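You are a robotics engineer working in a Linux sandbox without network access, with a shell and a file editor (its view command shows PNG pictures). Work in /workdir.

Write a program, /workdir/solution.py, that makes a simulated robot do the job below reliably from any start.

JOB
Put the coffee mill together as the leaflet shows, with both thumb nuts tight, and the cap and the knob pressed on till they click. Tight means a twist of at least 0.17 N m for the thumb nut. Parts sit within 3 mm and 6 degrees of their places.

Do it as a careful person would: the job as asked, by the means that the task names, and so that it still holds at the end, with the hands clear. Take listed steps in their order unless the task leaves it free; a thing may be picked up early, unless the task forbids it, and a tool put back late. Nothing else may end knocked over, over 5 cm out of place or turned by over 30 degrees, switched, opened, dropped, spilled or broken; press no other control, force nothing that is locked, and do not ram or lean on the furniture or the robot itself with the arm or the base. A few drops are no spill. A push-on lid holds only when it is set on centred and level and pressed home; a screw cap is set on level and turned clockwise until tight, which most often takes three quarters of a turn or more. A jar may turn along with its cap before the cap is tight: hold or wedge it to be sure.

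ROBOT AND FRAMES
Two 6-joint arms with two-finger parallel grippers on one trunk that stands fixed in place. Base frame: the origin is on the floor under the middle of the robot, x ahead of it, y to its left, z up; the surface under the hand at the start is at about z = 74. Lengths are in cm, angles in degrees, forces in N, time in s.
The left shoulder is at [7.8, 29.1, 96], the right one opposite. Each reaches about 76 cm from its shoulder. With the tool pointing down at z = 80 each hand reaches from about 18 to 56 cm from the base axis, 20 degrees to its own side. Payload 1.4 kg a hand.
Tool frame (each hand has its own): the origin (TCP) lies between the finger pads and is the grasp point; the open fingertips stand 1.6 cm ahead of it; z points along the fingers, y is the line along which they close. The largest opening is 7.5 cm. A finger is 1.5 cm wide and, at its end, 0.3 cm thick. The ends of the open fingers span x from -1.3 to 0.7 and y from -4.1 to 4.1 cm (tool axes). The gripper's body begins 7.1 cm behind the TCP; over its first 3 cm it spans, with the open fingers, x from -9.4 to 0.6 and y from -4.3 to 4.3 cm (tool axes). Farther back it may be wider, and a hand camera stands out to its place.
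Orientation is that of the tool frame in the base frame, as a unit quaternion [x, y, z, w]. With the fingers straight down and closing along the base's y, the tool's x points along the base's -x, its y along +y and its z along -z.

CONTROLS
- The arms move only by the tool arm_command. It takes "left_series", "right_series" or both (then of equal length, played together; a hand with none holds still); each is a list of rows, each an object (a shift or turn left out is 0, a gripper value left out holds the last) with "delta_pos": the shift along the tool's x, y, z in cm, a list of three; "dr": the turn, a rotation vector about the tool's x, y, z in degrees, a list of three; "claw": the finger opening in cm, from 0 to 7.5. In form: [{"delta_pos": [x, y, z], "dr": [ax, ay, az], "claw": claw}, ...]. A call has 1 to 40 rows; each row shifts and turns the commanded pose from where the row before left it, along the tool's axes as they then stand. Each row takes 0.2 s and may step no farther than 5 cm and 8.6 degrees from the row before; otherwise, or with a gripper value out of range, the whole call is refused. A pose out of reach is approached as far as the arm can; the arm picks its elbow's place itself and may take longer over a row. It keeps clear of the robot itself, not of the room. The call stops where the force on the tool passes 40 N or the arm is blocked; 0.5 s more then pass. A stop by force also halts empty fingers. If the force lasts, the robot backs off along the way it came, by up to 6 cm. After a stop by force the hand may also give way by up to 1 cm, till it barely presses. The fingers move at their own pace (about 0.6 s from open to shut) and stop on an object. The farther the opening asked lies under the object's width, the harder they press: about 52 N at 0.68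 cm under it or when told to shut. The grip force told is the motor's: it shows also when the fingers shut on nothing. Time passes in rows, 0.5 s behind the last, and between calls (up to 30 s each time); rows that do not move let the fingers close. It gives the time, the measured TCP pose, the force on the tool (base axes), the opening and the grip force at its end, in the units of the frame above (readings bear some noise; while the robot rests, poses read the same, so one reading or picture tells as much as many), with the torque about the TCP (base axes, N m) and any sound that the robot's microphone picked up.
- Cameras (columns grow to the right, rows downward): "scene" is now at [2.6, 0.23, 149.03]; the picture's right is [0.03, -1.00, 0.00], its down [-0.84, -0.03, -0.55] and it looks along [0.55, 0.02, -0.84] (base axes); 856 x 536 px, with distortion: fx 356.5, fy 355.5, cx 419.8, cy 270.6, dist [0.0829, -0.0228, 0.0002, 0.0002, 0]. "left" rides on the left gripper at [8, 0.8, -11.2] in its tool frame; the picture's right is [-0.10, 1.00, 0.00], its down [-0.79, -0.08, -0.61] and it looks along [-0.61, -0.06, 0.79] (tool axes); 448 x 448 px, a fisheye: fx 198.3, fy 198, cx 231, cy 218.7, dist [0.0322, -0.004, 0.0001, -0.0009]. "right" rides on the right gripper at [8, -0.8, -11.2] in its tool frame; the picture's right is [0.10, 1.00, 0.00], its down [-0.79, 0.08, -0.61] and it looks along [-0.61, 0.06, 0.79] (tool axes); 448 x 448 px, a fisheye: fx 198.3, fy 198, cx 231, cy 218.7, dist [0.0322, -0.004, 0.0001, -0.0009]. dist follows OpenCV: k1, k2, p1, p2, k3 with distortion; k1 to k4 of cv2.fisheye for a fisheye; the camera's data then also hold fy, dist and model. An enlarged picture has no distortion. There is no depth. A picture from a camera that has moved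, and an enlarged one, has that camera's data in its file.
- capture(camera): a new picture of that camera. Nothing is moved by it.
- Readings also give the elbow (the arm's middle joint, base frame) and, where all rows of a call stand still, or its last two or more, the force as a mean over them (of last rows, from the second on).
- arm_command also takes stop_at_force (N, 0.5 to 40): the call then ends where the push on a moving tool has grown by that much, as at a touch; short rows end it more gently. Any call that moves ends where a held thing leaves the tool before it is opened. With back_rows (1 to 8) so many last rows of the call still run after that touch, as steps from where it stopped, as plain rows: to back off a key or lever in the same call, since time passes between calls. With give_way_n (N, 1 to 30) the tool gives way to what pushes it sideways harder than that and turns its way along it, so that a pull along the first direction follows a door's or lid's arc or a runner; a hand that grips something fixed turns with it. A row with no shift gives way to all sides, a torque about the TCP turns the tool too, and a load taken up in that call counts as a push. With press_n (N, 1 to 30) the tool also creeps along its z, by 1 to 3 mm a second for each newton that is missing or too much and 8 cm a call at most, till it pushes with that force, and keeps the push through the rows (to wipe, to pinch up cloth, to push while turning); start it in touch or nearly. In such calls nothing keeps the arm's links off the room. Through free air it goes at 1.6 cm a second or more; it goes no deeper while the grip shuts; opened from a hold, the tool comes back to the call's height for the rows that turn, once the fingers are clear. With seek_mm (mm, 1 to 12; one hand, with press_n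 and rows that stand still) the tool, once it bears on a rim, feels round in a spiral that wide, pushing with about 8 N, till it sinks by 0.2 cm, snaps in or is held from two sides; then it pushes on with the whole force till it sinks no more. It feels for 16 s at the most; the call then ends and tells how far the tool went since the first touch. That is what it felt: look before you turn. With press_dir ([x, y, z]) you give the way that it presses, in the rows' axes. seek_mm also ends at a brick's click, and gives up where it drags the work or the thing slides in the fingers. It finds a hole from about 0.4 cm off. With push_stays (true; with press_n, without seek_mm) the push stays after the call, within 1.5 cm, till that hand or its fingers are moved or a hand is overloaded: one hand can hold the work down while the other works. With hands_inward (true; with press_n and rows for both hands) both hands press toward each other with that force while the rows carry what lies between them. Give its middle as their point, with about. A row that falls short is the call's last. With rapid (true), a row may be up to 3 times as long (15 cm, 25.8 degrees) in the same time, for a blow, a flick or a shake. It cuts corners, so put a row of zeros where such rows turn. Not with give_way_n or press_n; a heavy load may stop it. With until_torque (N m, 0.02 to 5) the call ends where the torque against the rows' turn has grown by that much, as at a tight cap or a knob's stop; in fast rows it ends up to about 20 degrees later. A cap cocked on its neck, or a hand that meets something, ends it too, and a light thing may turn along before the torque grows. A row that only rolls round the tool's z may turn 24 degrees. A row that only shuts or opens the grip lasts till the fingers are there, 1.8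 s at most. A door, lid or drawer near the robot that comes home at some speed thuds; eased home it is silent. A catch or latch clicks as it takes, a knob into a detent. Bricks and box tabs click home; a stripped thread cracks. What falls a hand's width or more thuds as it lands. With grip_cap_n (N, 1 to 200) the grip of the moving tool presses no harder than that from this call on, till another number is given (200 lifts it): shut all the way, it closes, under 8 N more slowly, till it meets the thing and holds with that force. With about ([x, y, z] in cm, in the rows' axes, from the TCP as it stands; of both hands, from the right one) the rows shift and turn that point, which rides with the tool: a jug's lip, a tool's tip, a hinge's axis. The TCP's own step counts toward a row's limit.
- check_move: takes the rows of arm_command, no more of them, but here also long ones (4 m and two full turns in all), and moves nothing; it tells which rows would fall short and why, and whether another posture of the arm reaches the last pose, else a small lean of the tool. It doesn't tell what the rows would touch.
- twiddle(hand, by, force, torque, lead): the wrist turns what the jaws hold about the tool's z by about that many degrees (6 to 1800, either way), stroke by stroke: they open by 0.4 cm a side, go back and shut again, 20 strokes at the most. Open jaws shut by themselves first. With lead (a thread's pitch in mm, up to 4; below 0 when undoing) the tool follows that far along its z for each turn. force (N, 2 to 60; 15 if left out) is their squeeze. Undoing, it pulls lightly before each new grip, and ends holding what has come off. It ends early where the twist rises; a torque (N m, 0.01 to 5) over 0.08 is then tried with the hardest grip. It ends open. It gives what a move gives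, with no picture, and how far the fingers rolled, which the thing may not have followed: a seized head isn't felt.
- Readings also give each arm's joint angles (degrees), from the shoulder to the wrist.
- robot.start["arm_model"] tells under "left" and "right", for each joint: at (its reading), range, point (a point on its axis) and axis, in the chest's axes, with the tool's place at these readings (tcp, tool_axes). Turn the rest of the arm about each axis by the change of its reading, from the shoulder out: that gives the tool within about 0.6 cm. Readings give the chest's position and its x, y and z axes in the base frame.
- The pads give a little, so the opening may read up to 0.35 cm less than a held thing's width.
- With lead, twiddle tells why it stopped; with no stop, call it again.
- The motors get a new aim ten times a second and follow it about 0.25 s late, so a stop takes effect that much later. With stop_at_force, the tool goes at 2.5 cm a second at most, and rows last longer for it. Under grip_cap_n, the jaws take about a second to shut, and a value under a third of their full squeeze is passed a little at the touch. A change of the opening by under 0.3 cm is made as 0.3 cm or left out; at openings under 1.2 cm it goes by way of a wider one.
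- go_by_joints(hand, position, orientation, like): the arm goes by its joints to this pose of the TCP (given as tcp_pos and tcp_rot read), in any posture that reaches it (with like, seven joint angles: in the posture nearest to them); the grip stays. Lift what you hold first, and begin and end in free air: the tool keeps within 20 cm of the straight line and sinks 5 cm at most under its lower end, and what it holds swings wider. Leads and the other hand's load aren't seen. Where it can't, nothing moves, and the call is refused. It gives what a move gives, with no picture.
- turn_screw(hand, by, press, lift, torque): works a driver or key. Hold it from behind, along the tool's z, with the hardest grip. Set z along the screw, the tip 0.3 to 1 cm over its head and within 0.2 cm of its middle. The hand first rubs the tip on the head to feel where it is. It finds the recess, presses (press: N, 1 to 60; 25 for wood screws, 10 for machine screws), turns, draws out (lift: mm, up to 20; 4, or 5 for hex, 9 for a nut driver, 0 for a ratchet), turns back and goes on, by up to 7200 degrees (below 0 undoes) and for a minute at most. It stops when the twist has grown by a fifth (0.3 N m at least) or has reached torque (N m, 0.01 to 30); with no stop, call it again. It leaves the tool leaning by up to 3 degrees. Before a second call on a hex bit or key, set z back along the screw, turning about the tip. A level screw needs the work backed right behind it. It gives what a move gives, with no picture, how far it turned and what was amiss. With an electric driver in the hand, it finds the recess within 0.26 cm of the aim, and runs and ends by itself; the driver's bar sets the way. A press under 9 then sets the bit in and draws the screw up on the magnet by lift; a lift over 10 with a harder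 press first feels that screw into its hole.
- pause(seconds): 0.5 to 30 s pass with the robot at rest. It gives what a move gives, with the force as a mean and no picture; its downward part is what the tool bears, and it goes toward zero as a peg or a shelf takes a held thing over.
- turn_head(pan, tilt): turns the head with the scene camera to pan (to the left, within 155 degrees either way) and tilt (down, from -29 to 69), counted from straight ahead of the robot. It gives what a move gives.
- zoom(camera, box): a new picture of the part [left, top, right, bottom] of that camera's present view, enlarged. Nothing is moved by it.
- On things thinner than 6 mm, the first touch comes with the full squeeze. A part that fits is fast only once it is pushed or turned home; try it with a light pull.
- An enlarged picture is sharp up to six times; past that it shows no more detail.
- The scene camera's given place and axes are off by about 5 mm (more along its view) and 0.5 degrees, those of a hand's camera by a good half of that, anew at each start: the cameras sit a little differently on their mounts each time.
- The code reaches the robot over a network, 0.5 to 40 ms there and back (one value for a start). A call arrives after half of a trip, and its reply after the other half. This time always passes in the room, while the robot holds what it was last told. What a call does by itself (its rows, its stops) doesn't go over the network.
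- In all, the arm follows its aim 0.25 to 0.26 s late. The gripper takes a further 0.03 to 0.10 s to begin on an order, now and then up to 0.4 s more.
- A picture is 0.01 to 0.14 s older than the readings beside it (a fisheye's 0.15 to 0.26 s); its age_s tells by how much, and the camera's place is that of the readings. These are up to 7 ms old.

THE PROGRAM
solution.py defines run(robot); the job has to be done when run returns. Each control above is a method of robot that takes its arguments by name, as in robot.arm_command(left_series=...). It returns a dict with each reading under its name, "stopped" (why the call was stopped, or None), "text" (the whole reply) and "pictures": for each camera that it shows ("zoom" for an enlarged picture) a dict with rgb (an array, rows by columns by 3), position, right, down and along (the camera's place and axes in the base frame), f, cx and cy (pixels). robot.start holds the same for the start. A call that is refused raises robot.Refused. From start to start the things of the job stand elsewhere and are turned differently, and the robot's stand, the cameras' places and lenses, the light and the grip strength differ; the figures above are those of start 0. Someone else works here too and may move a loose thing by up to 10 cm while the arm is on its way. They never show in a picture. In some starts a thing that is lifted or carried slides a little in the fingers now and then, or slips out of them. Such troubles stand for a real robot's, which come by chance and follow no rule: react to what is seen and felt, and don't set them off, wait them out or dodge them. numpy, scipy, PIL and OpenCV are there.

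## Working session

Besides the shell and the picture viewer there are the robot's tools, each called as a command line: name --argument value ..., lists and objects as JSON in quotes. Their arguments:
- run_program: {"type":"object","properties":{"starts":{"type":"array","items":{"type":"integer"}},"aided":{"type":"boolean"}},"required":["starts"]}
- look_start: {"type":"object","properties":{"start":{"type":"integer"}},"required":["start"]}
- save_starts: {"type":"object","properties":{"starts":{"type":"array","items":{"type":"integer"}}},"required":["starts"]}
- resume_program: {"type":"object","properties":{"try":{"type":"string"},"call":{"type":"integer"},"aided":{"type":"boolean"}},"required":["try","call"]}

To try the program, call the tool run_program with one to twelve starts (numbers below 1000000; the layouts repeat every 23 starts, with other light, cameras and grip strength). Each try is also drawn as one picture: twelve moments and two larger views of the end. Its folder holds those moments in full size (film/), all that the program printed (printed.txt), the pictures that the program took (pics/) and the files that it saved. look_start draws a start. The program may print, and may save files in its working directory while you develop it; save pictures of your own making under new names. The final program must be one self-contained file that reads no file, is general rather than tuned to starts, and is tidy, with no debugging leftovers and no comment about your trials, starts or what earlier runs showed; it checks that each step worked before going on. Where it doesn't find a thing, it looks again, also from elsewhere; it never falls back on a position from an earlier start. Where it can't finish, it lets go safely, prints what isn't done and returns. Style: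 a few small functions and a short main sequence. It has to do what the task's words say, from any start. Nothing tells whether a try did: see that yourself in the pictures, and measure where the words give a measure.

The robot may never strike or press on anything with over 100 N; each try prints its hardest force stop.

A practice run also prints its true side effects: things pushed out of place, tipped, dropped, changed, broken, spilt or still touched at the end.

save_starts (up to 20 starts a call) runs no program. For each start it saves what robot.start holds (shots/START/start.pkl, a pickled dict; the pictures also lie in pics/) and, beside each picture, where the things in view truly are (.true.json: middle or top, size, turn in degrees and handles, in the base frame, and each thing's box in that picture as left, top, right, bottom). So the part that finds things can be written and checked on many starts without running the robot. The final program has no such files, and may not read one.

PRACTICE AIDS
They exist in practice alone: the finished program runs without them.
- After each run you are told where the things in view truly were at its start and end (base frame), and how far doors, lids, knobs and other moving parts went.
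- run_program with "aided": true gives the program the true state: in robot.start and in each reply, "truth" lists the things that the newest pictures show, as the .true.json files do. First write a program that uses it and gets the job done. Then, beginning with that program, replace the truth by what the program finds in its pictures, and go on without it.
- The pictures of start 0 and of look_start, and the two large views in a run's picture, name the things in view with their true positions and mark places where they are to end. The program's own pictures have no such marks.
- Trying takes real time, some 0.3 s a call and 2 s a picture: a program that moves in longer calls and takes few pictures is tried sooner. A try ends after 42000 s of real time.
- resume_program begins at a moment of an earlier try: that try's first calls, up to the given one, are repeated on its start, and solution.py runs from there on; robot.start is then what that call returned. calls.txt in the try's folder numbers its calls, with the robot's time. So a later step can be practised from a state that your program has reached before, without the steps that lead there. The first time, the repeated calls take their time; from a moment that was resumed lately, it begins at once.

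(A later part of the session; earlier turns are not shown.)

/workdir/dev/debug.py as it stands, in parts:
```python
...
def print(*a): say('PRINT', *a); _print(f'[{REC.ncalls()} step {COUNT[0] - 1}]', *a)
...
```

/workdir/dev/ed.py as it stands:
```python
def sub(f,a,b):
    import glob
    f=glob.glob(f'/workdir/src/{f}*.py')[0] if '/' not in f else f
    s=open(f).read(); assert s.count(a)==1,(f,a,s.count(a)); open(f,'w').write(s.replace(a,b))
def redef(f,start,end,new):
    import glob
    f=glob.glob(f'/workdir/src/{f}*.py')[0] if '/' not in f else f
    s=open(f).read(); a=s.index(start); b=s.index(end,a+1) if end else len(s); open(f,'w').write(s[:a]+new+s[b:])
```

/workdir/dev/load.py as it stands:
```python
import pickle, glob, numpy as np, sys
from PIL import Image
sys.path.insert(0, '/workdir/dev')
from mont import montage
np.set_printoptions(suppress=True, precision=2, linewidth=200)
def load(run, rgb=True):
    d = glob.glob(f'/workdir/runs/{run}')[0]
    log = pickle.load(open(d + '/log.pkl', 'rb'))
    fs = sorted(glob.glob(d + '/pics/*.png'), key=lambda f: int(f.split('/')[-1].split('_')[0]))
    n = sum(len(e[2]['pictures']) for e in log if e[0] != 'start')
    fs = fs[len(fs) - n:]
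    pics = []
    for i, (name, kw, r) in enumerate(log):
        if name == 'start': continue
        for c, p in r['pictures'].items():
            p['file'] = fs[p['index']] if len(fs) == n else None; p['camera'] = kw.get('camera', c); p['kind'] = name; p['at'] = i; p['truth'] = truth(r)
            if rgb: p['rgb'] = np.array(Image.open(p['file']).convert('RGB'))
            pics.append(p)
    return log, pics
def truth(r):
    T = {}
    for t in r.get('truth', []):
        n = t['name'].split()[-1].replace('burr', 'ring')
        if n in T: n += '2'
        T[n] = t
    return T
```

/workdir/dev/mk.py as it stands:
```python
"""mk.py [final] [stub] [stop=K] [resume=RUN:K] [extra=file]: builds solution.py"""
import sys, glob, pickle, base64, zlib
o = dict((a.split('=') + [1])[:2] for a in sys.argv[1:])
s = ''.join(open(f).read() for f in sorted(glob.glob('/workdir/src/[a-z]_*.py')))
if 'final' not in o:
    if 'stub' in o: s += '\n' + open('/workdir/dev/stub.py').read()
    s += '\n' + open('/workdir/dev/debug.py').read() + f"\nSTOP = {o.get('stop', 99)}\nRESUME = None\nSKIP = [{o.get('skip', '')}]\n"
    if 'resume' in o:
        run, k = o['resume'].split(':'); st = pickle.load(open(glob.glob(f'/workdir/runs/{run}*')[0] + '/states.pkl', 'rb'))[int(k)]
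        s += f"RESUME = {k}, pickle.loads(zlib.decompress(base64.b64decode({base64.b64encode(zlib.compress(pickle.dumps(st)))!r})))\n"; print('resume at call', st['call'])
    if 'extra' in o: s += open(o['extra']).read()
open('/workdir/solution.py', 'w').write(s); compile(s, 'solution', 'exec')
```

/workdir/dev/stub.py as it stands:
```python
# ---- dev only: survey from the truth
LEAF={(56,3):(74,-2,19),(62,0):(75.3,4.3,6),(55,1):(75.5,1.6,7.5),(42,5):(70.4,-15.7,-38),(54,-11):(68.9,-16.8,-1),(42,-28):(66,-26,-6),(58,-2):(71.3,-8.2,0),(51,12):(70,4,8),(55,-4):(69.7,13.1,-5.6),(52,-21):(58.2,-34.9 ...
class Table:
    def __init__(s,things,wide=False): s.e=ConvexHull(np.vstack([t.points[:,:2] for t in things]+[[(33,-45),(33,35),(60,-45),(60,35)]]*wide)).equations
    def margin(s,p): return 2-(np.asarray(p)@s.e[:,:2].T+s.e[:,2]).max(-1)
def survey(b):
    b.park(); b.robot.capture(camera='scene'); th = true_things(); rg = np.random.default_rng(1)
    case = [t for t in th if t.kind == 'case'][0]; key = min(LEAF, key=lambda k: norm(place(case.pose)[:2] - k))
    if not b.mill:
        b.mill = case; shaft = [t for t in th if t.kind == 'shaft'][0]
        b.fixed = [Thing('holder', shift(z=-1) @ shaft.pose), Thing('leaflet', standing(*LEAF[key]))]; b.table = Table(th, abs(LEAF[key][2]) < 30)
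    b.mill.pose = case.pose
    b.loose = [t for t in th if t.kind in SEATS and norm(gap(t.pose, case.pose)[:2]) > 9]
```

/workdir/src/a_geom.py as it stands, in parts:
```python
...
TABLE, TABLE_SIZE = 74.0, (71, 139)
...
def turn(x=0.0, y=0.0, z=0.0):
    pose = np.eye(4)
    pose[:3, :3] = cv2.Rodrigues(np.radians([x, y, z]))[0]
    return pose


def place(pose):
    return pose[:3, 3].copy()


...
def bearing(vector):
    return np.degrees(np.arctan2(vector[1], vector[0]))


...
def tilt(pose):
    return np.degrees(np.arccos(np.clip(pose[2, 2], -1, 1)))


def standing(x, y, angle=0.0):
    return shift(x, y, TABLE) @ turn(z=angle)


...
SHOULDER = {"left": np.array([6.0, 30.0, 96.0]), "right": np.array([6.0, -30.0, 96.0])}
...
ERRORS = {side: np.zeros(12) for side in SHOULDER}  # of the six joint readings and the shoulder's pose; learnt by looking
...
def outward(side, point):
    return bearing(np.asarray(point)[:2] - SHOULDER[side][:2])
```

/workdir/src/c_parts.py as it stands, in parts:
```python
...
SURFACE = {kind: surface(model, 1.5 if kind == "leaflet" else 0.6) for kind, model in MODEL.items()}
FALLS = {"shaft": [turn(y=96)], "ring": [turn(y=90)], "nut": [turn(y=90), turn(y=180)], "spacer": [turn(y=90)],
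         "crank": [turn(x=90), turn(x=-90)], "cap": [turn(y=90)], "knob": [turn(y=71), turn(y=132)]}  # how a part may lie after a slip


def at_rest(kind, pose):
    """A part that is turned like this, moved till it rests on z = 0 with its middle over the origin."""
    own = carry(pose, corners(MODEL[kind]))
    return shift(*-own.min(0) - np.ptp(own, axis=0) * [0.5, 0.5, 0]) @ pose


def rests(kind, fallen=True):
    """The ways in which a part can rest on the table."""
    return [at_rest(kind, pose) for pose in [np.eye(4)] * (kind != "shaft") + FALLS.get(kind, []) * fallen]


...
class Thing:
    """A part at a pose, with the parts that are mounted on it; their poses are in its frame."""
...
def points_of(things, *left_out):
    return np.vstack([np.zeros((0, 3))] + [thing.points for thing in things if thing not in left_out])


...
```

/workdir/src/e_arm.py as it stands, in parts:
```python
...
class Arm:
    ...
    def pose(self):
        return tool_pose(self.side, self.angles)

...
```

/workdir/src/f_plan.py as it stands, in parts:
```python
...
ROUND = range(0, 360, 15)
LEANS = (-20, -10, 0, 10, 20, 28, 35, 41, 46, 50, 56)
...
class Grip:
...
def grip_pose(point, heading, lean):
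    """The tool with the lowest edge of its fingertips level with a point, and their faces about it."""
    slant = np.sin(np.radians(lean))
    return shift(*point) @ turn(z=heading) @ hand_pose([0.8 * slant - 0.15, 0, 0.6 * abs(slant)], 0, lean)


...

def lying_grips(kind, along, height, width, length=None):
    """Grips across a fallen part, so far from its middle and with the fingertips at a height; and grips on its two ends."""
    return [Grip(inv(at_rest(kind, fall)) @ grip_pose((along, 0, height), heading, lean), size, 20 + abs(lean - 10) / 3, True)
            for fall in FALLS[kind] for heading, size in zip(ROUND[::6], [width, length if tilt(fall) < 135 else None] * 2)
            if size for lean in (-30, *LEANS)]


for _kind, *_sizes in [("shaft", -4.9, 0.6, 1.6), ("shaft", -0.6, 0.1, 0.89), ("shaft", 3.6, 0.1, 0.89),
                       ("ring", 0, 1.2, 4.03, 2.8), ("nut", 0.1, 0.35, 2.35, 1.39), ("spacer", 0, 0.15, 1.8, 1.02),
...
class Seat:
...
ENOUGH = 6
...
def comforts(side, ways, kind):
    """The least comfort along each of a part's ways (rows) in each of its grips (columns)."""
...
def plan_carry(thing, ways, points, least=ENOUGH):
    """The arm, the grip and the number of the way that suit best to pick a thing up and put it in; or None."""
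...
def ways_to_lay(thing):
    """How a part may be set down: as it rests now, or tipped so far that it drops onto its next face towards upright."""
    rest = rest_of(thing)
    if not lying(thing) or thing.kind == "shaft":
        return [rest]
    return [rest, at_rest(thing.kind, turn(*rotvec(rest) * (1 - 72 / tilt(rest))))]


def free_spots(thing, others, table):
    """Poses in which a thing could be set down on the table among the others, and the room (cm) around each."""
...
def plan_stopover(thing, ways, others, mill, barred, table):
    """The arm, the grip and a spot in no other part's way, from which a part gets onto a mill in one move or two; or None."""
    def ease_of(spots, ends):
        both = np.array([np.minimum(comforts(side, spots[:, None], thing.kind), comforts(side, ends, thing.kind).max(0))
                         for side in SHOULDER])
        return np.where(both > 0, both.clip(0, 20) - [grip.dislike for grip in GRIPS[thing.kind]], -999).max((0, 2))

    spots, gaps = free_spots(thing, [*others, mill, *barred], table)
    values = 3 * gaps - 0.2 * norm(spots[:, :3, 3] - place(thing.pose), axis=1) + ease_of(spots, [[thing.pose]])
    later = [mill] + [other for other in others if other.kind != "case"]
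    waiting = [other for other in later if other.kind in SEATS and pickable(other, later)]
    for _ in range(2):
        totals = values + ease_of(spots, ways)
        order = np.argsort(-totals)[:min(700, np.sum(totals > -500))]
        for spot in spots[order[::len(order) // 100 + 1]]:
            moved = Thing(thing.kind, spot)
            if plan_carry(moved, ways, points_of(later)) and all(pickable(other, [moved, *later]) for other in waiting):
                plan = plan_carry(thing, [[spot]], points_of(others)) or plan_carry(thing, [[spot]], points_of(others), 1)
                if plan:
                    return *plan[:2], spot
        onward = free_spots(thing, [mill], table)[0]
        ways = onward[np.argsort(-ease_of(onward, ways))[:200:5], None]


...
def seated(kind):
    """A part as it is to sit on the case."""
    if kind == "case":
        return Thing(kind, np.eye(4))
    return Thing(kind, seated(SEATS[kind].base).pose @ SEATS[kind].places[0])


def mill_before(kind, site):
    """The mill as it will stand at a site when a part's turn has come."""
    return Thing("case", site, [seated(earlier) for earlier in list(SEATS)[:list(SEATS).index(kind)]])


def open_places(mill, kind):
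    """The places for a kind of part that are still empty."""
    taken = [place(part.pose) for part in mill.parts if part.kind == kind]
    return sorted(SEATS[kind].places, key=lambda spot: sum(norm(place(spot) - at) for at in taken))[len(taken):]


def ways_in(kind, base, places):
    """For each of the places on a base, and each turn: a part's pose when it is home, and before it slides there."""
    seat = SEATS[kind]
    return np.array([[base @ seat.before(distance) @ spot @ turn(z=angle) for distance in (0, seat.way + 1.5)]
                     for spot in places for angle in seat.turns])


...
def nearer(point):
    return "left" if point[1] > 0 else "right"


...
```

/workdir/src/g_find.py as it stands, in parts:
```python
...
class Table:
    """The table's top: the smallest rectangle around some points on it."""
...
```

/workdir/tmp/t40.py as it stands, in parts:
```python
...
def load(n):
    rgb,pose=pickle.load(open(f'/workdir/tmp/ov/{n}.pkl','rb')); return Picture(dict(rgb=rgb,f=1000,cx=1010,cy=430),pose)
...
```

```bash
cd /workdir; ls runs/065_start614/*.pkl; python - <<'E'
import sys; sys.path.insert(0,'dev')
from ed import *
sub('c_parts','''FALLS = {"shaft": [turn(y=96)], "ring": [turn(y=90)], "nut": [turn(y=90), turn(y=180)], "spacer": [turn(y=90)],
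         "crank": [turn(x=90), turn(x=-90)], "cap": [turn(y=90)], "knob": [turn(y=71), turn(y=132)]}  # how a part may lie after a slip''',
'''FALLS = {"shaft": [turn(y=96)], "ring": [turn(y=90)], "nut": [turn(y=90), turn(y=180)], "spacer": [turn(y=90)],
         "crank": [turn(x=90), turn(x=-90)], "cap": [turn(y=90)],
         "knob": [turn(y=71), turn(y=132), turn(y=180)]}  # how a part may lie after a fall''')
redef('f_plan','def lying_grips','for _kind','''def lying_grips(kind, along, height, width, length=None):
    """Grips across a fallen part, so far from its middle and with the fingertips at a height; and grips on its two ends."""
    return [Grip(inv(at_rest(kind, fall)) @ grip_pose((along * on_side, 0, height), heading, lean), size, 20 + abs(lean - 10) / 3, True)
            for fall in FALLS[kind] for on_side in [tilt(fall) < 135]
            for heading, size in zip(ROUND[::6], [width, on_side and length] * 2) if size for lean in (-30, *LEANS)]


''')
E
cat dev/debug.py; cat tmp/x_fresh.py
```

```text
runs/065_start614/log.pkl
runs/065_start614/states.pkl
# ---- dev only: logging wrappers
import pickle, time, traceback, base64, sys, zlib
np.set_printoptions(suppress=True, precision=2, linewidth=250, floatmode='fixed')
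LOG = []
def say(*a):
    LOG.append(f'[{REC.ncalls()} {REC.t:.0f}s] ' + ' '.join(str(x) for x in a))
class Rec:
    def __init__(s, robot):
        s.robot, s.start, s.Refused, s.log, s.npic, s.truth, s.t, s.base = robot, robot.start, robot.Refused, [], 0, {}, 0, 0
        s.keep('start', {}, robot.start)
    def keep(s, name, kw, r):
        e = {k: v for k, v in r.items() if k != 'pictures'}; s.t = r.get('t', s.t)
        e['pictures'] = {c: {k: v for k, v in p.items() if k != 'rgb'} for c, p in r['pictures'].items()}
        if name != 'start':
            for p in e['pictures'].values():
                p['index'] = s.npic; s.npic += 1
        if r['pictures']: s.last = r.get('truth', [])
        s.log.append((name, kw, e))
        skip = ('t: ', 'tcp_', 'contact_force', 'wrist_torque', 'grip_width', 'grip_force', 'joint angles', 'elbow', 'chest', 'head pan', 'joints allow', 'mean force', 'stops so far')
        if name in ('arm_command', 'go_by_joints'):
            for l in r['text'].split('\n'):
                if l and not any(k in l[:26] for k in skip): say('  >>', l[:170])
    def __getattr__(s, name):
        def call(**kw):
            r = getattr(s.robot, name)(**kw); s.keep(name, kw, r); return r
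        return call
    def note(s, what, **kw): s.log.append(('note', dict(what=what, **kw), {'pictures': {}}))
    def ncalls(s): return s.base + sum(1 for e in s.log if e[0] not in ('note', 'start'))
def true_things():
    out = []
    for t in REC.last:
        n = t['name'].split()[-1].replace('burr', 'ring')
        if n not in MODEL or n == 'leaflet': continue
        T = shift(*t['centre'][:2], t['foot_top_z'][0]) @ turn(z=t['yaw'])
        th = Thing(n, T @ shift(-4.2) if n == 'crank' else T @ turn(z=45) if n == 'hopper' else T); th.tilt = t.get('tilt'); out.append(th)
    return out
def plain(t): return (t.kind, t.pose.copy(), [plain(p) for p in t.parts])
def unplain(t): return Thing(t[0], t[1], [unplain(p) for p in t[2]])
def wrap_fn(name, before=None, after=None, owner=None):
    f = getattr(owner, name) if owner else globals()[name]
    def g(*a, **k):
        if before: before(*a, **k)
        r = f(*a, **k)
        if after: after(r, *a, **k)
        return r
    setattr(owner, name, g) if owner else globals().__setitem__(name, g)
LAST = {}
wrap_fn('refine', after=lambda r, model, pose, pictures, spread, others=(), *a, **k: LAST.update(fit=r, pic=pictures[0], others=others, model=model))
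def show():
    pic, fit = LAST['pic'], LAST['fit']; im = (255 * (pic.rgb / 255.)**0.7).astype(np.uint8).copy()
    for u in pic.trace(LAST['model'], fit.pose, LAST['others'], 6)[0]: cv2.circle(im, tuple(np.round(u * 16).astype(int)), 9, (0, 255, 0), -1, cv2.LINE_AA, 4)
    cv2.imwrite(f'v{REC.ncalls():04d}.jpg', im[::-1, ::-1, ::-1], [cv2.IMWRITE_JPEG_QUALITY, 90])
_see = Arm.see
def see(arm, thing, spread, *a, **k):  
    try: return _see(arm, thing, spread, *a, **k)
    finally:
        fit = LAST['fit']; show(); who = sys._getframe(1).f_code.co_name
        REC.note('see', side=arm.side, who=who, thing=plain(thing), fit=fit.pose, share=fit.share, cam=LAST['pic'].pose, tool=arm.pose, width=arm.width, load=arm.load and plain(arm.load), things=[plain(t) for t in BENCH.things], spread=np.array(spread), errors=ERRORS[arm.side].copy(), q=arm.angles.copy())
        say(f'  {who} {arm.side[0]} {thing.kind} {fit.share:.2f}', gap(thing.pose, fit.pose), ERRORS[arm.side].round(1).tolist() if who == 'watch' else '')
Arm.see = see
wrap_fn('find_fingers', after=lambda r, a: (show(), say('fingers', a.side, round(LAST['fit'].share, 2), place(a.mount))), owner=Arm)
wrap_fn('ease', after=lambda r, a, goal: say('    ease', sys._getframe(2).f_code.co_name, gap(goal, a.pose)), owner=Arm)
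wrap_fn('grip', after=lambda r, a, *w: say('    grip', w, a.width), owner=Arm)
wrap_fn('pick_up', before=lambda b, a, t, g, *x: say('pick', a.side, t.kind, place(t.pose), 'lean', round(180 - tilt(t.pose @ g.pose)), 'w', g.width, 'q', joints(a.side, t.pose @ g.pose).round()))
wrap_fn('put_down', before=lambda b, a, s: say('put down', place(s), round(yaw(s))))
wrap_fn('choose_site', after=lambda r, *a: say('site', place(r), round(yaw(r))))
wrap_fn('feel_for_hole', before=lambda a, tool, where, *x: say('  FEEL at', where()), after=lambda r, a, tool, where, *x: say('  found at', where()))
wrap_fn('follow', after=lambda r, a, p, *x, **k: sys._getframe(2).f_code.co_name in ('screw_down', 'wrench', 'press_cap') and 'claw' not in k and say('    follow', len(p), gap(p[-1], a.pose), r[a.side + '_wrist_torque'][2], r[a.side + '_contact_force'], a.width), owner=Arm)
wrap_fn('screw_down', after=lambda r, a, nut, s, l: say('  screwed', l, round(nut.pose[2, 3], 3)))
def tell_truth(*a):
    th = true_things(); case = [t for t in th if t.kind == 'case']
    if case: say('  TRUE case', gap(BENCH.mill.pose, case[0].pose)[[0, 1, 2, 5]], *[f'{t.kind}{place(inv(case[0].pose) @ t.pose).round(1).tolist()}y{yaw(inv(case[0].pose) @ t.pose):.0f}t{t.tilt}' for t in th if t.kind != 'case' and (t.tilt or norm(gap(t.pose, case[0].pose)[:2]) < 9.5)])
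wrap_fn('check_seated', after=tell_truth)
wrap_fn('overview', after=lambda r, *a: LAST.update(overview=r.picture))
def closer(r, view, kind, spots, *a):
    if not r: return print('closer: no', kind, np.mean(spots, 0).round().tolist())
    fit = LAST['fit'] = refine(r.model, r.pose, [LAST['pic']], np.array([.01] * 6), view.hidden); show(); REC.note('closer', thing=plain(r), result=plain(r), cam=LAST['pic'].pose, things=[plain(t) for t in BENCH.things])
    print('closer', r.kind, r.middle.round(1).tolist(), f'tilt {tilt(r.pose):.0f} axis {bearing(r.pose[:, 2]):.0f} share {fit.share:.2f}')
wrap_fn('look_closer', after=closer, owner=View)
def surveyed(r, bench):
    if 'overview' not in LAST: return
    p = LAST['overview']; im = p.rgb.copy(); REC.note('overview', pose=p.pose, things=[plain(t) for t in bench.things], call=REC.ncalls()); cv2.imwrite(f'o{REC.ncalls():04d}.png', im[..., ::-1])
    for u in p.pixels(outline([s for t in bench.things for s in t.shapes], place(p.pose), .3)[0]): cv2.circle(im, tuple(u.astype(int)), 0, (0, 255, 0), -1)
    cv2.imwrite(f's{REC.ncalls():04d}.jpg', im[..., ::-1])
    say('SURVEY', *[f'{t.kind}({t.pose[0, 3]:.1f},{t.pose[1, 3]:.1f}' + (f' LYING {bearing(t.pose[:, 2]):.0f})' if lying(t) else f',{yaw(t.pose):.0f})' if t.kind in TURNS else ')') for t in bench.things], 'missing', bench.missing(LARGE + SMALL))
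wrap_fn('survey', after=surveyed)
wrap_fn('learn_arms', after=lambda r, b: (say('skew', place(b.skew)), tell_truth()))
def state(bench):
    return dict(call=REC.ncalls(), errors=dict(ERRORS), bench={k: v for k, v in vars(bench).items() if k not in ('robot', 'arms', 'mill', 'loose', 'fixed', 'table', 'doubted', 'tried', 'heard')}, mill=plain(bench.mill), loose=[plain(t) for t in bench.loose], fixed=[plain(t) for t in bench.fixed], table=vars(bench.table),
                arms={s: {k: v for k, v in vars(a).items() if k not in ('robot', 'heard', 'load')} for s, a in bench.arms.items()},
                lens={c: {k: (v if k != 'rgb' else v.shape) for k, v in p.items()} for c, p in REC.start['pictures'].items()})
_attempt, _run, _print, COUNT = attempt, run, print, [0]
def print(*a): say('PRINT', *a); _print(f'[{REC.ncalls()} step {COUNT[0] - 1}]', *a)
def attempt(bench, *step):
    global BENCH
    BENCH = bench; k = COUNT[0]; COUNT[0] += 1
    if RESUME and k < RESUME[0] or k > STOP or k in SKIP: return True
    if RESUME and k == RESUME[0]:
        st = RESUME[1]; ERRORS.update(st['errors']); vars(bench).update(st['bench']); bench.mill, bench.loose, bench.fixed = unplain(st['mill']), [*map(unplain, st['loose'])], [*map(unplain, st['fixed'])]
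        bench.table = Table.__new__(Table); vars(bench.table).update(st['table'])
        for s, a in bench.arms.items(): vars(a).update(st['arms'][s])
        bench.heard['snap'] = (k > 13) + (k > 15)
    say('STEP', k, STEPS[k][0])
    if bench.mill: STATES[k] = state(bench)
    return _attempt(bench, *step)
STATES = {}
def run(robot):
    global REC
    REC = Rec(robot); t0 = time.time()
    if RESUME:
        REC.base = RESUME[1]['call']; REC.start['pictures'] = {c: dict(p, rgb=np.zeros(p['rgb'], np.uint8)) for c, p in RESUME[1]['lens'].items()}
    try: _run(REC)
    except Exception: print(traceback.format_exc()[-500:])
    finally:
        open('log.txt', 'w').write('\n'.join(LOG) + '\n'); pickle.dump(REC.log, open('log.pkl', 'wb')); pickle.dump(STATES, open('states.pkl', 'wb'))
        _print('real', round(time.time() - t0), 'cpu', round(time.process_time()), 'MB', __import__('resource').getrusage(0).ru_maxrss // 1000, 'feels', sum('FEEL' in l for l in LOG))
wrap_fn('turn_crank', after=lambda r, mill, angle: (print('turn_crank', sys._getframe(2).f_code.co_name, round(angle, 1), 'now', round(yaw(mill.part('crank').pose), 1)), tell_truth()))
wrap_fn('check_crank', after=lambda r, b: show())
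STEPS[:] = [(n, globals()[f.__name__], *a) for n, f, *a in STEPS]

_run2 = run
def run(robot):
    pictures = {c: robot.capture(camera=c)['pictures'][c] for c in ('scene', 'left', 'right')}
    robot.start['pictures'] = pictures
    _run2(robot)
```

```bash
cd /workdir; head -20 dev/lay.py; cat > tmp/t60.py <<'E'
import sys; sys.path.insert(0,'/workdir/dev')
from lay import *
import time
def unplain(t): return Thing(t[0], t[1], [unplain(p) for p in t[2]])
st=pickle.load(open('/workdir/runs/065_start614/states.pkl','rb'))[14]
ERRORS.update(st['errors']); mill=unplain(st['mill']); loose=[unplain(t) for t in st['loose'] if t[0]!='knob']; fixed=[*map(unplain,st['fixed'])]
table=Table.__new__(Table); vars(table).update(st['table'])
for xy in [(43.5,-22.9),(35,35),(58,12),(34,-42)]:
    thing=Thing('knob',standing(*xy,20)@rests('knob')[3]); others=[mill,*loose,*fixed]
    ways=ways_in('knob',mill.pose@seated('crank').pose,open_places(mill,'knob'))
    for k in range(4):
        t0=time.time()
        if plan_carry(thing,ways,points_of(others),2 if k else ENOUGH): print(xy,'direct at',k); break
        p=plan_stopover(thing,ways,others,mill_before('knob',mill.pose),(),table)
        if not p: print(xy,'no plan'); break
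        side,g,spot=p
        print(xy,k,side,'tilt',round(tilt(thing.pose)),'->',round(tilt(spot)),place(spot).round(1),'lean',round(180-tilt(thing.pose@g.pose)),round(180-tilt(spot@g.pose)),round(time.time()-t0,1),'s')
        T=tilt(spot)
        if 45<T<118: thing=Thing('knob',standing(*place(spot)[:2],bearing(spot[:,2]))@rests('knob')[1])
        else: thing=Thing('knob',spot)
E
python tmp/t60.py
```

```text
import sys,glob,time,json
sys.path.insert(0,'/workdir/dev')
from load import *
for f in sorted(glob.glob('/workdir/src/[a-z]_*.py')): exec(compile(open(f).read(),f,'exec'))
def true_pose(n, t):
    T = shift(*t['centre'][:2], t['foot_top_z'][0]) @ turn(z=t['yaw'])
    return T @ shift(-4.2) if n == 'crank' else T @ turn(z=45) if n == 'hopper' else T
def layout(s):
    log,pics=load(f'005_start{s}' if s else '010_start0',False); T={}
    for e in (log if s else log[:6]): T.update(truth(e[2]))
    if 'holder' not in T: T['holder']=dict(T['shaft'],foot_top_z=[74,76])
    return [Thing(n.strip('2'),true_pose(n.strip('2'),t)) for n,t in T.items() if n!='leaflet']
class Hull:
    def __init__(s,things,wide=False): s.e=ConvexHull(np.vstack([t.points[:,:2] for t in things]+[[(33,-45),(33,35),(60,-45),(60,35)]]*wide)).equations
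    def margin(s,p): return 2-(np.asarray(p)@s.e[:,:2].T+s.e[:,2]).max(-1)
(43.5, -22.9) 0 right tilt 180 -> 180 [ 44.  -24.   77.4] lean 10 10 17.7 s
(43.5, -22.9) 1 right tilt 180 -> 108 [ 44.  -22.7  76.2] lean 28 44 8.6 s
(43.5, -22.9) direct at 2
(35, 35) 0 left tilt 180 -> 108 [43.2 37.4 76.2] lean 20 52 8.2 s
(35, 35) direct at 1
(58, 12) no plan
(34, -42) 0 right tilt 180 -> 108 [ 43.2 -43.4  76.2] lean 28 44 8.5 s
(34, -42) direct at 1
```

```bash
cd /workdir; nproc; cat > tmp/t61.py <<'E'
import sys; sys.path.insert(0,'/workdir/dev')
from lay import *
def unplain(t): return Thing(t[0], t[1], [unplain(p) for p in t[2]])
st=pickle.load(open('/workdir/runs/065_start614/states.pkl','rb'))[14]
ERRORS.update(st['errors'])
# for an upside-down part: best comfort of pick (any lying grip) and tipped put-down at a central spot, by its heading against outward
for kind in 'knob','nut':
  rest=rests(kind)[-1]; lay=ways_to_lay(Thing(kind,rest))[1]
  puts=np.array([standing(x,y,a)@lay for x in (35,44,53) for y in (-40,-25,-10,10,25,40) for a in ROUND[::2]])
  P={s:comforts(s,puts[:,None],kind).max(0) for s in SHOULDER}
  for xy in [(43.5,-22.9),(35,35),(58,12),(34,-42),(30,0),(45,0),(55,-35),(62,25),(28,25)]:
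    row=[]
    for a in range(0,180,15):
        p=np.r_[xy,TABLE]; T=standing(*xy,outward(nearer(p),p)+a)@rest
        row.append(max(np.minimum(comforts(s,[[T]],kind)[0],P[s]).max() for s in SHOULDER))
    print(kind,xy,np.round(row).astype(int))
E
python tmp/t61.py
```

```text
2
knob (43.5, -22.9) [ 0  0  1  2  8 14 15 15 15 15 15 15]
knob (35, 35) [ 7  8 12 14 14 14 14 15 15 14  8  6]
knob (58, 12) [ 0  0  0  0  0  0  0  0 11 15 15 15]
knob (34, -42) [ 5  6  9 13 14 14 14 15 15 15 15 11]
knob (30, 0) [15 15 15 15 15  9  2  0  0  0  0  2]
knob (45, 0) [ 0  6 15 15 15 15 15 15 15 15 15 15]
knob (55, -35) [ 0  0  0  0  0  0  5 15 15 15 15 15]
knob (62, 25) [ 0  0  0  0  0  0  0  0  9 15 15 15]
knob (28, 25) [14 14 14 14 14 14 14 15 15  2  0  0]
nut (43.5, -22.9) [ 0  0  0  0  6 13 14 14 14 14 14 14]
nut (35, 35) [ 5  6 10 13 13 13 13 14 14 14  8  6]
nut (58, 12) [ 0  0  0  0  0  0  0  0 11 14 14 14]
nut (34, -42) [ 2  4  7 13 13 13 13 14 14 14 14 11]
nut (30, 0) [14 14 14 14 14  9  0  0  0  0  0  0]
nut (45, 0) [ 0  7 14 14 14 14 14 14 14 14 14 14]
nut (55, -35) [ 0  0  0  0  0  0  5 14 14 14 14 14]
nut (62, 25) [ 0  0  0  0  0  0  0  0  8 14 14 14]
nut (28, 25) [13 13 13 13 13 13 13 14 14  2  0  0]
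```

```bash
cd /workdir; python - <<'E'
import sys; sys.path.insert(0,'dev')
from ed import *
sub('f_plan','''    spots, gaps = free_spots(thing, [*others, mill, *barred], table)
''','''    spots, gaps = free_spots(thing, [*others, mill, *barred], table)
    if tilt(thing.pose) > 160:  # upside down, it looks the same from all sides and may be tipped whichever way suits
        spins = np.array([thing.pose @ turn(z=angle) for angle in ROUND])
        thing.pose = spins[ease_of(spins, spots[spots[:, 2, 2] > -0.9][::7, None]).argmax()]
''')
E
sed -i 's/for xy in \[.*\]:/for xy in [(43.5,-22.9),(35,35),(58,12),(34,-42),(28,-15),(60,-38)]:/' tmp/t60.py; python tmp/t60.py
```

```text
(43.5, -22.9) 0 right tilt 180 -> 108 [ 43.2 -22.6  76.2] lean 28 44 8.0 s
(43.5, -22.9) direct at 1
(35, 35) 0 left tilt 180 -> 108 [43.2 37.4 76.2] lean 28 44 8.0 s
(35, 35) direct at 1
(58, 12) no plan
(34, -42) 0 right tilt 180 -> 108 [ 43.2 -43.4  76.2] lean 28 44 7.7 s
(34, -42) direct at 1
(28, -15) 0 right tilt 180 -> 180 [ 44.  -24.   77.4] lean 10 10 24.6 s
(28, -15) 1 right tilt 180 -> 108 [ 44.  -22.7  76.2] lean 28 44 8.4 s
(28, -15) direct at 2
(60, -38) 0 right tilt 180 -> 108 [ 47.  -34.3  76.2] lean 28 44 8.3 s
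(60, -38) direct at 1
```

```bash
cd /workdir; python dev/mk.py resume=065_start614:14
```

```text
resume at call 728
```

resume_program --try "065_start614" --call 741 --aided true

```text
start 614: the program ran to its end; ended at 2298 s after 137 calls; force stops 1, the hardest at 50 N; side effects: mill drawer on the floor; picture: runs/066_start614/film.png
truly, at the start (base frame, cm): coffee mill case middle [59.0, -6.8, 79.7], turned 49.0 degrees; burr shaft middle [56.7, -25.0, 81.7], turned -66.0 degrees; ring burr middle [37.7, -40.0, 75.4], turned -133.0 degrees; bean hopper middle [60.4, 16.6, 76.3], turned -101.0 degrees; hopper lid middle [57.2, 31.3, 74.8], turned 2.0 degrees; steel spacer middle [46.1, -49.4, 74.5], turned 49.0 degrees; mill crank middle [51.4, -33.0, 75.0], turned -174.0 degrees; grounds drawer middle [43.8, 17.2, 76.2], turned -118.0 degrees; thumb nut middle [41.4, 34.3, 74.7], turned 102.0 degrees; thumb nut middle [32.4, 38.4, 74.7], turned -73.0 degrees; shaft cap middle [37.6, -12.7, 74.9], turned -9.0 degrees; crank knob middle [42.4, -3.9, 75.7], turned 49.0 degrees; shaft holder middle [56.7, -25.0, 75.0], turned -66.0 degrees
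truly, at the end (base frame, cm): coffee mill case middle [53.7, -4.4, 80.7], turned -30.0 degrees; burr shaft middle [59.7, -7.9, 80.5], turned -117.0 degrees; ring burr middle [56.8, -6.2, 80.6], turned 58.0 degrees; bean hopper middle [59.1, -7.6, 80.5], turned 146.0 degrees; hopper lid middle [54.3, -15.4, 74.8], turned -61.0 degrees; steel spacer middle [49.5, -9.6, 74.8], turned -46.0 degrees; mill crank middle [46.1, -12.7, 75.0], turned 80.0 degrees; grounds drawer middle [14.8, 45.0, 1.9], turned -76.0 degrees; thumb nut middle [60.5, -2.6, 75.6], turned 54.0 degrees; thumb nut middle [55.6, -11.3, 85.6], turned 59.0 degrees; shaft cap middle [53.3, -39.3, 74.8], turned 66.0 degrees; crank knob middle [41.4, -0.9, 75.3], turned 112.0 degrees
[730 step 14] Trouble: the left arm met something on its way
[740 step 14] closer knob [43.4, -23.2, 75.7] tilt 180 axis -56 share 0.92
[771 step 14] closer knob [43.7, 1.3, 75.5] tilt 71 axis 58 share 0.86
[792 step 14] Trouble: the crank is not where it should be
[814 step 14] Trouble: the hand did not get to its place
[824 step 14] closer knob [43.8, 1.8, 75.8] tilt 132 axis 32 share 0.58
[827 step 14] Trouble: the knob is not where it should be
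[837 step 14] closer knob [43.7, 1.9, 75.8] tilt 132 axis -18 share 0.49
[838 step 14] Trouble: the left arm met something on its way
[848 step 14] closer knob [41.5, -0.8, 75.5] tilt 71 axis 15 share 0.84
[851 step 14] Trouble: the hand did not get to its place
[861 step 14] closer knob [41.5, -0.9, 75.5] tilt 71 axis 13 share 0.82
[864 step 14] Trouble: the hand did not get to its place
[864 step 14] Not done: the knob, pressing it on, the drawer, shutting it, checking the crank
real 729 cpu 218 MB 369 feels 0
```

```bash
cd /workdir; head -75 runs/066_start614/log.txt | cut -c1-230; python dev/calls.py 066_start614 0 90 knob case | cut -c1-220 | head -70
```

```text
[728 1839s] STEP 14 the knob
[729 1844s]   >> the left wrist leant on something, up to 32 N
[729 1844s]   >> heard: thud
[729 1844s]   >> hardest press of base, trunk or arm so far: 32 N
[729 1844s]   >> stopped in row 22 (left hand): the force on the tool passed its limit at 50 N (the readings are from after the stop); the commanded pose is now the measured one
[730 1845s]   >> hardest press of base, trunk or arm so far: 32 N
[730 1845s] PRINT Trouble: the left arm met something on its way
[731 1853s]   >> hardest press of base, trunk or arm so far: 32 N
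[740 1854s] PRINT closer knob [43.4, -23.2, 75.7] tilt 180 axis -56 share 0.92
[740 1854s] SURVEY case(45.5,32.0,58) drawer(43.8,17.2,-118) knob(43.4,-23.2 LYING -56) leaflet(74.6,1.3,-4) holder(55.9,-25.3,24) missing []
[740 1854s] pick right knob [ 43.43 -23.16  77.44] lean 28 w 2.9 q [ 27.00  45.00 107.00  31.00  26.00 -96.00]
[741 1886s]   >> hardest press of base, trunk or arm so far: 32 N
[742 1887s]   >> hardest press of base, trunk or arm so far: 32 N
[743 1887s]   watch r knob 0.83 [-0.05  0.34  0.00 -0.06 -0.28 -0.04] [0.2, 0.1, -0.2, -4.8, 2.1, 3.3, -2.1, 0.1, 0.4, 0.1, 0.3, 0.0]
[744 1891s]   >> hardest press of base, trunk or arm so far: 32 N
[744 1891s]     ease settle [-0.19  0.32  0.06  0.44  0.69 -0.37]
[745 1894s]   >> hardest press of base, trunk or arm so far: 32 N
[745 1894s]     ease settle [-0.08  0.27  0.03  0.15  0.36  0.01]
[746 1896s]   >> hardest press of base, trunk or arm so far: 32 N
[746 1896s]     ease settle [-0.08  0.07 -0.08  0.00  0.18  0.12]
[747 1896s]   watch r knob 0.85 [ 0.06 -0.14 -0.06  0.26 -0.18 -0.72] [0.2, 0.1, -0.2, -4.8, 2.1, 3.3, -2.1, 0.1, 0.4, 0.1, 0.3, 0.0]
[748 1901s]   >> hardest press of base, trunk or arm so far: 32 N
[748 1901s]     ease reach_down [-0.03  0.17  0.09  0.03 -0.18 -0.00]
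[749 1903s]   >> hardest press of base, trunk or arm so far: 32 N
[749 1903s]     ease settle [-0.15  0.09 -0.02  0.03  0.07 -0.05]
[750 1905s]   >> hardest press of base, trunk or arm so far: 32 N
[750 1905s]     ease settle [ 0.01  0.09  0.05  0.28 -0.20 -0.07]
[751 1907s]   >> hardest press of base, trunk or arm so far: 32 N
[751 1907s]     grip (0,) 2.74
[752 1909s]   >> hardest press of base, trunk or arm so far: 32 N
[753 1909s]   see_load r knob 0.81 [ 0.03  0.07 -0.06 -0.36  0.02  0.01] 
[753 1909s] put down [43.17  1.57 76.25] -120
[754 1917s]   >> hardest press of base, trunk or arm so far: 32 N
[755 1917s]   see_load r knob 0.79 [-0.00 -0.03  0.00  0.31 -0.00  0.47] 
[756 1920s]   >> hardest press of base, trunk or arm so far: 32 N
[756 1920s]     ease settle [-0.31  0.33 -0.01  0.15  0.67 -0.06]
[757 1923s]   >> hardest press of base, trunk or arm so far: 32 N
[757 1923s]     ease settle [ 0.16  0.08  0.04  0.20 -0.08 -0.26]
[758 1925s]   >> hardest press of base, trunk or arm so far: 32 N
[758 1925s]     ease settle [-0.00 -0.02  0.13  0.00  0.05 -0.04]
[759 1928s]   >> hardest press of base, trunk or arm so far: 32 N
[759 1928s]     ease put_down [ 0.11  0.08  0.14  0.18 -0.14 -0.12]
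[760 1930s]   >> hardest press of base, trunk or arm so far: 32 N
[761 1932s]   >> hardest press of base, trunk or arm so far: 32 N
[762 1940s]   >> hardest press of base, trunk or arm so far: 32 N
[771 1940s] PRINT closer knob [43.7, 1.3, 75.5] tilt 71 axis 58 share 0.86
[771 1940s] SURVEY case(45.5,32.0,58) drawer(43.8,17.2,-118) knob(42.8,-0.1 LYING 58) leaflet(74.6,1.3,-4) holder(55.9,-25.3,24) missing []
[771 1940s] pick left knob [42.76 -0.12 74.73] lean 21 w 2.9 q [-23.00  66.00  58.00  64.00  22.00 -80.00]
[772 1968s]   >> hardest press of base, trunk or arm so far: 32 N
[773 1968s]   watch l knob 0.87 [ 0.12 -0.07 -0.01 -0.17  0.10 -0.53] [-0.0, 0.2, 0.4, -5.5, -0.7, -1.1, -1.9, -0.1, 0.5, 0.3, -0.3, -0.0]
[774 1972s]   >> hardest press of base, trunk or arm so far: 32 N
[774 1972s]     ease settle [ 0.04  0.06 -0.08  0.02 -0.01 -0.02]
[775 1972s]   watch l knob 0.85 [ 0.08  0.04  0.05 -0.18  0.11  0.22] [-0.0, 0.2, 0.4, -5.5, -0.7, -1.1, -1.9, -0.1, 0.5, 0.3, -0.3, -0.0]
[776 1976s]   >> hardest press of base, trunk or arm so far: 32 N
[776 1976s]     ease reach_down [-0.07  0.06 -0.10 -0.00  0.16  0.15]
[777 1978s]   >> hardest press of base, trunk or arm so far: 32 N
[777 1978s]     grip (0,) 2.75
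[778 1980s]   >> hardest press of base, trunk or arm so far: 32 N
[779 1980s]   see_load l knob 0.91 [-0.00  0.16 -0.18 -0.97  0.57  0.12] 
[780 1991s]   >> hardest press of base, trunk or arm so far: 32 N
[781 1994s]   >> hardest press of base, trunk or arm so far: 32 N
[783 1994s]   watch l case 0.51 [ 0.01  0.05  0.23  0.42 -0.10 -0.00] [-0.0, 0.2, 0.4, -5.6, -0.7, -1.1, -1.9, -0.1, 0.5, 0.3, -0.3, -0.0]
[784 1994s]   see_load l knob 0.77 [-0.05 -0.00  0.03  0.07 -0.80  0.06] 
[785 1998s]   >> hardest press of base, trunk or arm so far: 32 N
[785 1998s]     ease settle [-0.25 -0.07 -0.26 -0.25  0.48  0.04]
[786 2000s]   >> hardest press of base, trunk or arm so far: 32 N
[786 2000s]     ease settle [ 0.22  0.01  0.12  0.23 -0.31 -0.01]
[787 2002s]   >> hardest press of base, trunk or arm so far: 32 N
[787 2002s]     ease settle [ 0.09  0.08  0.13  0.07 -0.06  0.03]
[788 2002s]   see_load l knob 0.78 [-0.00 -0.00  0.00 -0.05  0.04 -0.00] 
[790 2002s]   watch l case 0.52 [-0.15  0.07  0.04  0.40  0.56 -0.14] [-0.1, 0.2, 0.7, -5.6, -0.8, -1.2, -1.9, -0.0, 0.4, 0.2, -0.3, -0.0]
[792 2002s]   check_seated l crank 0.25 [  1.44  -0.48   0.43   4.39  -3.08 -13.18] 
[792 2002s] PRINT Trouble: the crank is not where it should be
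[792 2002s] put down [42.92 -0.14 74.74] 58
[793 2014s]   >> hardest press of base, trunk or arm so far: 32 N
1 l 29 [54.2, 21.9, 84.8] [3, -2, 1] 4.34 stopped in row 22 (left hand): the force on the tool passed its limit at 50 N (the readings are from after the stop); the commanded pose is now the measured one heard: thud
3 l 34 [11.3, 49.4, 100.3] [1, 0, 0] 4.34 
12 SURVEY ('case', [45.5, 32.0, 73.6], 58, 0) ('knob', [43.4, -23.2, 77.4], -56, 180)
13 r 40 [43.3, -27.1, 83.4] [-3, -2, 1] 4.42 
14 r 5 [43.4, -22.9, 82.1] [-1, -1, -1] 4.42 
15 watch knob 0.83 [43.4, -22.8, 77.4] -60 [-0.1, 0.3, 0.0, -0.1, -0.3, -0.0] ('knob', [43.4, -22.9, 75.7], -153.0, 180) ('case', [45.3, 31.7, 79.7], 58.0, 0)
16 r 16 [43.5, -22.6, 79.0] [-1, 0, 0] 4.42 
17 r 10 [43.6, -22.6, 79.0] [-1, 0, 0] 4.42 
18 r 9 [43.6, -22.8, 78.9] [0, -1, 0] 4.42 
19 watch knob 0.85 [43.4, -23.0, 77.4] -61 [0.1, -0.1, -0.1, 0.3, -0.2, -0.7] ('knob', [43.4, -22.9, 75.7], -153.0, 180) ('case', [45.3, 31.7, 79.7], 58.0, 0)
20 r 18 [43.7, -22.9, 75.3] [1, -1, 0] 4.42 
21 r 9 [43.6, -22.9, 75.2] [0, -2, 0] 4.42 
22 r 9 [43.8, -22.9, 75.2] [-1, -1, 0] 4.42 
23 r 2 [43.8, -22.9, 75.2] [0, 0, 0] 2.74 
24 r 9 [43.5, -22.8, 81.2] [1, 1, -4] 2.74 
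25 see_load knob 0.81 [43.2, -22.8, 83.3] -61 [0.0, 0.1, -0.1, -0.4, 0.0, 0.0] ('knob', [43.1, -22.7, 81.6], -154.0, 179) ('case', [45.3, 31.7, 79.7], 58.0, 0)
26 r 34 [44.3, 1.9, 78.6] [1, 1, 0] 2.74 
27 see_load knob 0.79 [42.9, 1.7, 79.7] -122 [-0.0, -0.0, 0.0, 0.3, -0.0, 0.5] ('knob', [43.5, 2.8, 79.2], 149.0, 108) ('case', [45.3, 31.7, 79.7], 58.0, 0)
28 r 14 [44.3, 2.2, 76.5] [-1, 0, 0] 2.74 
29 r 10 [44.8, 1.9, 76.5] [0, 1, -1] 2.74 
30 r 9 [44.6, 1.8, 76.6] [0, -1, 0] 2.74 
31 r 13 [44.7, 1.9, 75.1] [1, 0, 1] 2.74 
32 r 3 [44.7, 2.2, 75.3] [3, 2, -3] 3.74 
33 r 8 [44.6, 2.4, 80.4] [1, 2, -1] 3.74 
34 r 34 [11.2, -48.9, 100.3] [1, 0, 0] 3.74 
43 SURVEY ('case', [45.5, 32.0, 73.6], 58, 0) ('knob', [42.8, -0.1, 74.7], 58, 71)
44 l 39 [44.4, 3.0, 82.8] [1, -1, 0] 4.34 
45 watch knob 0.87 [42.9, -0.2, 74.7] 58 [0.1, -0.1, -0.0, -0.2, 0.1, -0.5] ('knob', [43.6, 1.4, 75.3], 158.0, 71) ('case', [45.3, 31.7, 79.7], 58.0, 0)
46 l 17 [44.5, 2.8, 79.4] [1, -1, 0] 4.34 
47 watch knob 0.85 [42.9, -0.1, 74.8] 58 [0.1, 0.0, 0.1, -0.2, 0.1, 0.2] ('knob', [43.6, 1.4, 75.3], 158.0, 71) ('case', [45.3, 31.7, 79.7], 58.0, 0)
48 l 15 [44.4, 2.8, 76.7] [-7, 2, 0] 4.34 
49 l 2 [44.5, 2.6, 76.9] [-1, 0, 0] 2.75 
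50 l 8 [44.3, 2.8, 81.3] [1, 0, -1] 2.75 
51 see_load knob 0.91 [42.8, -0.1, 79.1] 59 [-0.0, 0.2, -0.2, -1.0, 0.6, 0.1] ('knob', [43.4, 1.4, 79.7], 158.0, 71) ('case', [45.3, 31.7, 79.7], 58.0, 0)
52 l 40 [55.4, 34.0, 93.7] [4, -1, 1] 2.75 
53 l 10 [49.4, 38.6, 96.2] [1, 0, -1] 2.75 
55 watch case 0.51 [45.5, 32.0, 73.8] 58 [0.0, 0.1, 0.2, 0.4, -0.1, -0.0] ('knob', [49.6, 38.8, 96.5], 131.0, 5) ('case', [45.3, 31.7, 79.7], 58.0, 0)
56 see_load knob 0.77 [49.9, 38.9, 94.5] 13 [-0.0, -0.0, 0.0, 0.1, -0.8, 0.1] ('knob', [49.6, 38.8, 96.5], 131.0, 5) ('case', [45.3, 31.7, 79.7], 58.0, 0)
57 l 13 [49.2, 38.5, 94.1] [0, 0, 0] 2.75 
58 l 9 [49.7, 38.6, 94.5] [1, 0, 0] 2.75 
59 l 9 [49.5, 38.6, 94.5] [0, -1, -1] 2.75 
60 see_load knob 0.78 [50.0, 39.0, 92.8] 13 [-0.0, -0.0, 0.0, -0.0, 0.0, -0.0] ('knob', [49.7, 38.9, 94.8], 131.0, 4) ('case', [45.3, 31.7, 79.7], 58.0, 0)
62 watch case 0.52 [45.3, 32.0, 73.7] 58 [-0.2, 0.1, 0.0, 0.4, 0.6, -0.1] ('knob', [49.7, 38.9, 94.8], 131.0, 4) ('case', [45.3, 31.7, 79.7], 58.0, 0)
64 check_seated crank 0.25 [46.9, 31.4, 90.7] 45 [1.4, -0.5, 0.4, 4.4, -3.1, -13.2] ('knob', [49.7, 38.9, 94.8], 131.0, 4) ('case', [45.3, 31.7, 79.7], 58.0, 0)
65 l 40 [50.0, 14.0, 84.9] [4, 0, -2] 2.75 
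66 l 13 [44.6, 2.9, 80.4] [0, 0, 0] 2.75 
67 see_load knob 0.91 [43.0, 0.1, 78.1] 58 [-0.0, -0.0, -0.1, -0.6, 0.4, -0.2] ('knob', [43.8, 1.6, 78.8], 158.0, 70) ('case', [45.3, 31.7, 79.7], 58.0, 0)
68 l 14 [44.6, 2.6, 78.5] [-1, 0, 0] 2.75 
69 l 9 [44.5, 2.7, 78.1] [1, 0, -1] 2.75 
70 l 12 [44.5, 2.6, 77.0] [-1, 1, 1] 2.75 
71 l 3 [44.4, 2.5, 76.9] [-7, 3, 0] 3.76 
72 l 8 [44.2, 2.7, 81.5] [0, -2, -1] 3.76 
73 l 39 [11.2, 49.3, 100.6] [1, 0, 1] 3.76 
81 SURVEY ('case', [45.5, 31.9, 73.7], 58, 0) ('knob', [42.9, -0.1, 74.7], 58, 71)
82 l 40 [44.4, 1.3, 83.4] [-3, -2, 2] 4.34  heard: pop, thud
83 l 1 [44.4, 1.3, 83.4] [-2, -2, 0] 4.35 
85 watch knob 0.55 [43.2, 0.4, 74.5] 58 [0.3, 0.6, -0.2, -3.8, 2.3, 0.2] ('knob', [43.8, 1.6, 75.4], 148.0, 90) ('case', [44.7, 16.4, 80.7], -97.0, 91)
86 l 20 [44.5, 1.2, 83.5] [0, -4, 10] 4.35 
87 l 33 [11.3, 49.3, 100.5] [0, 1, 1] 4.35 
```

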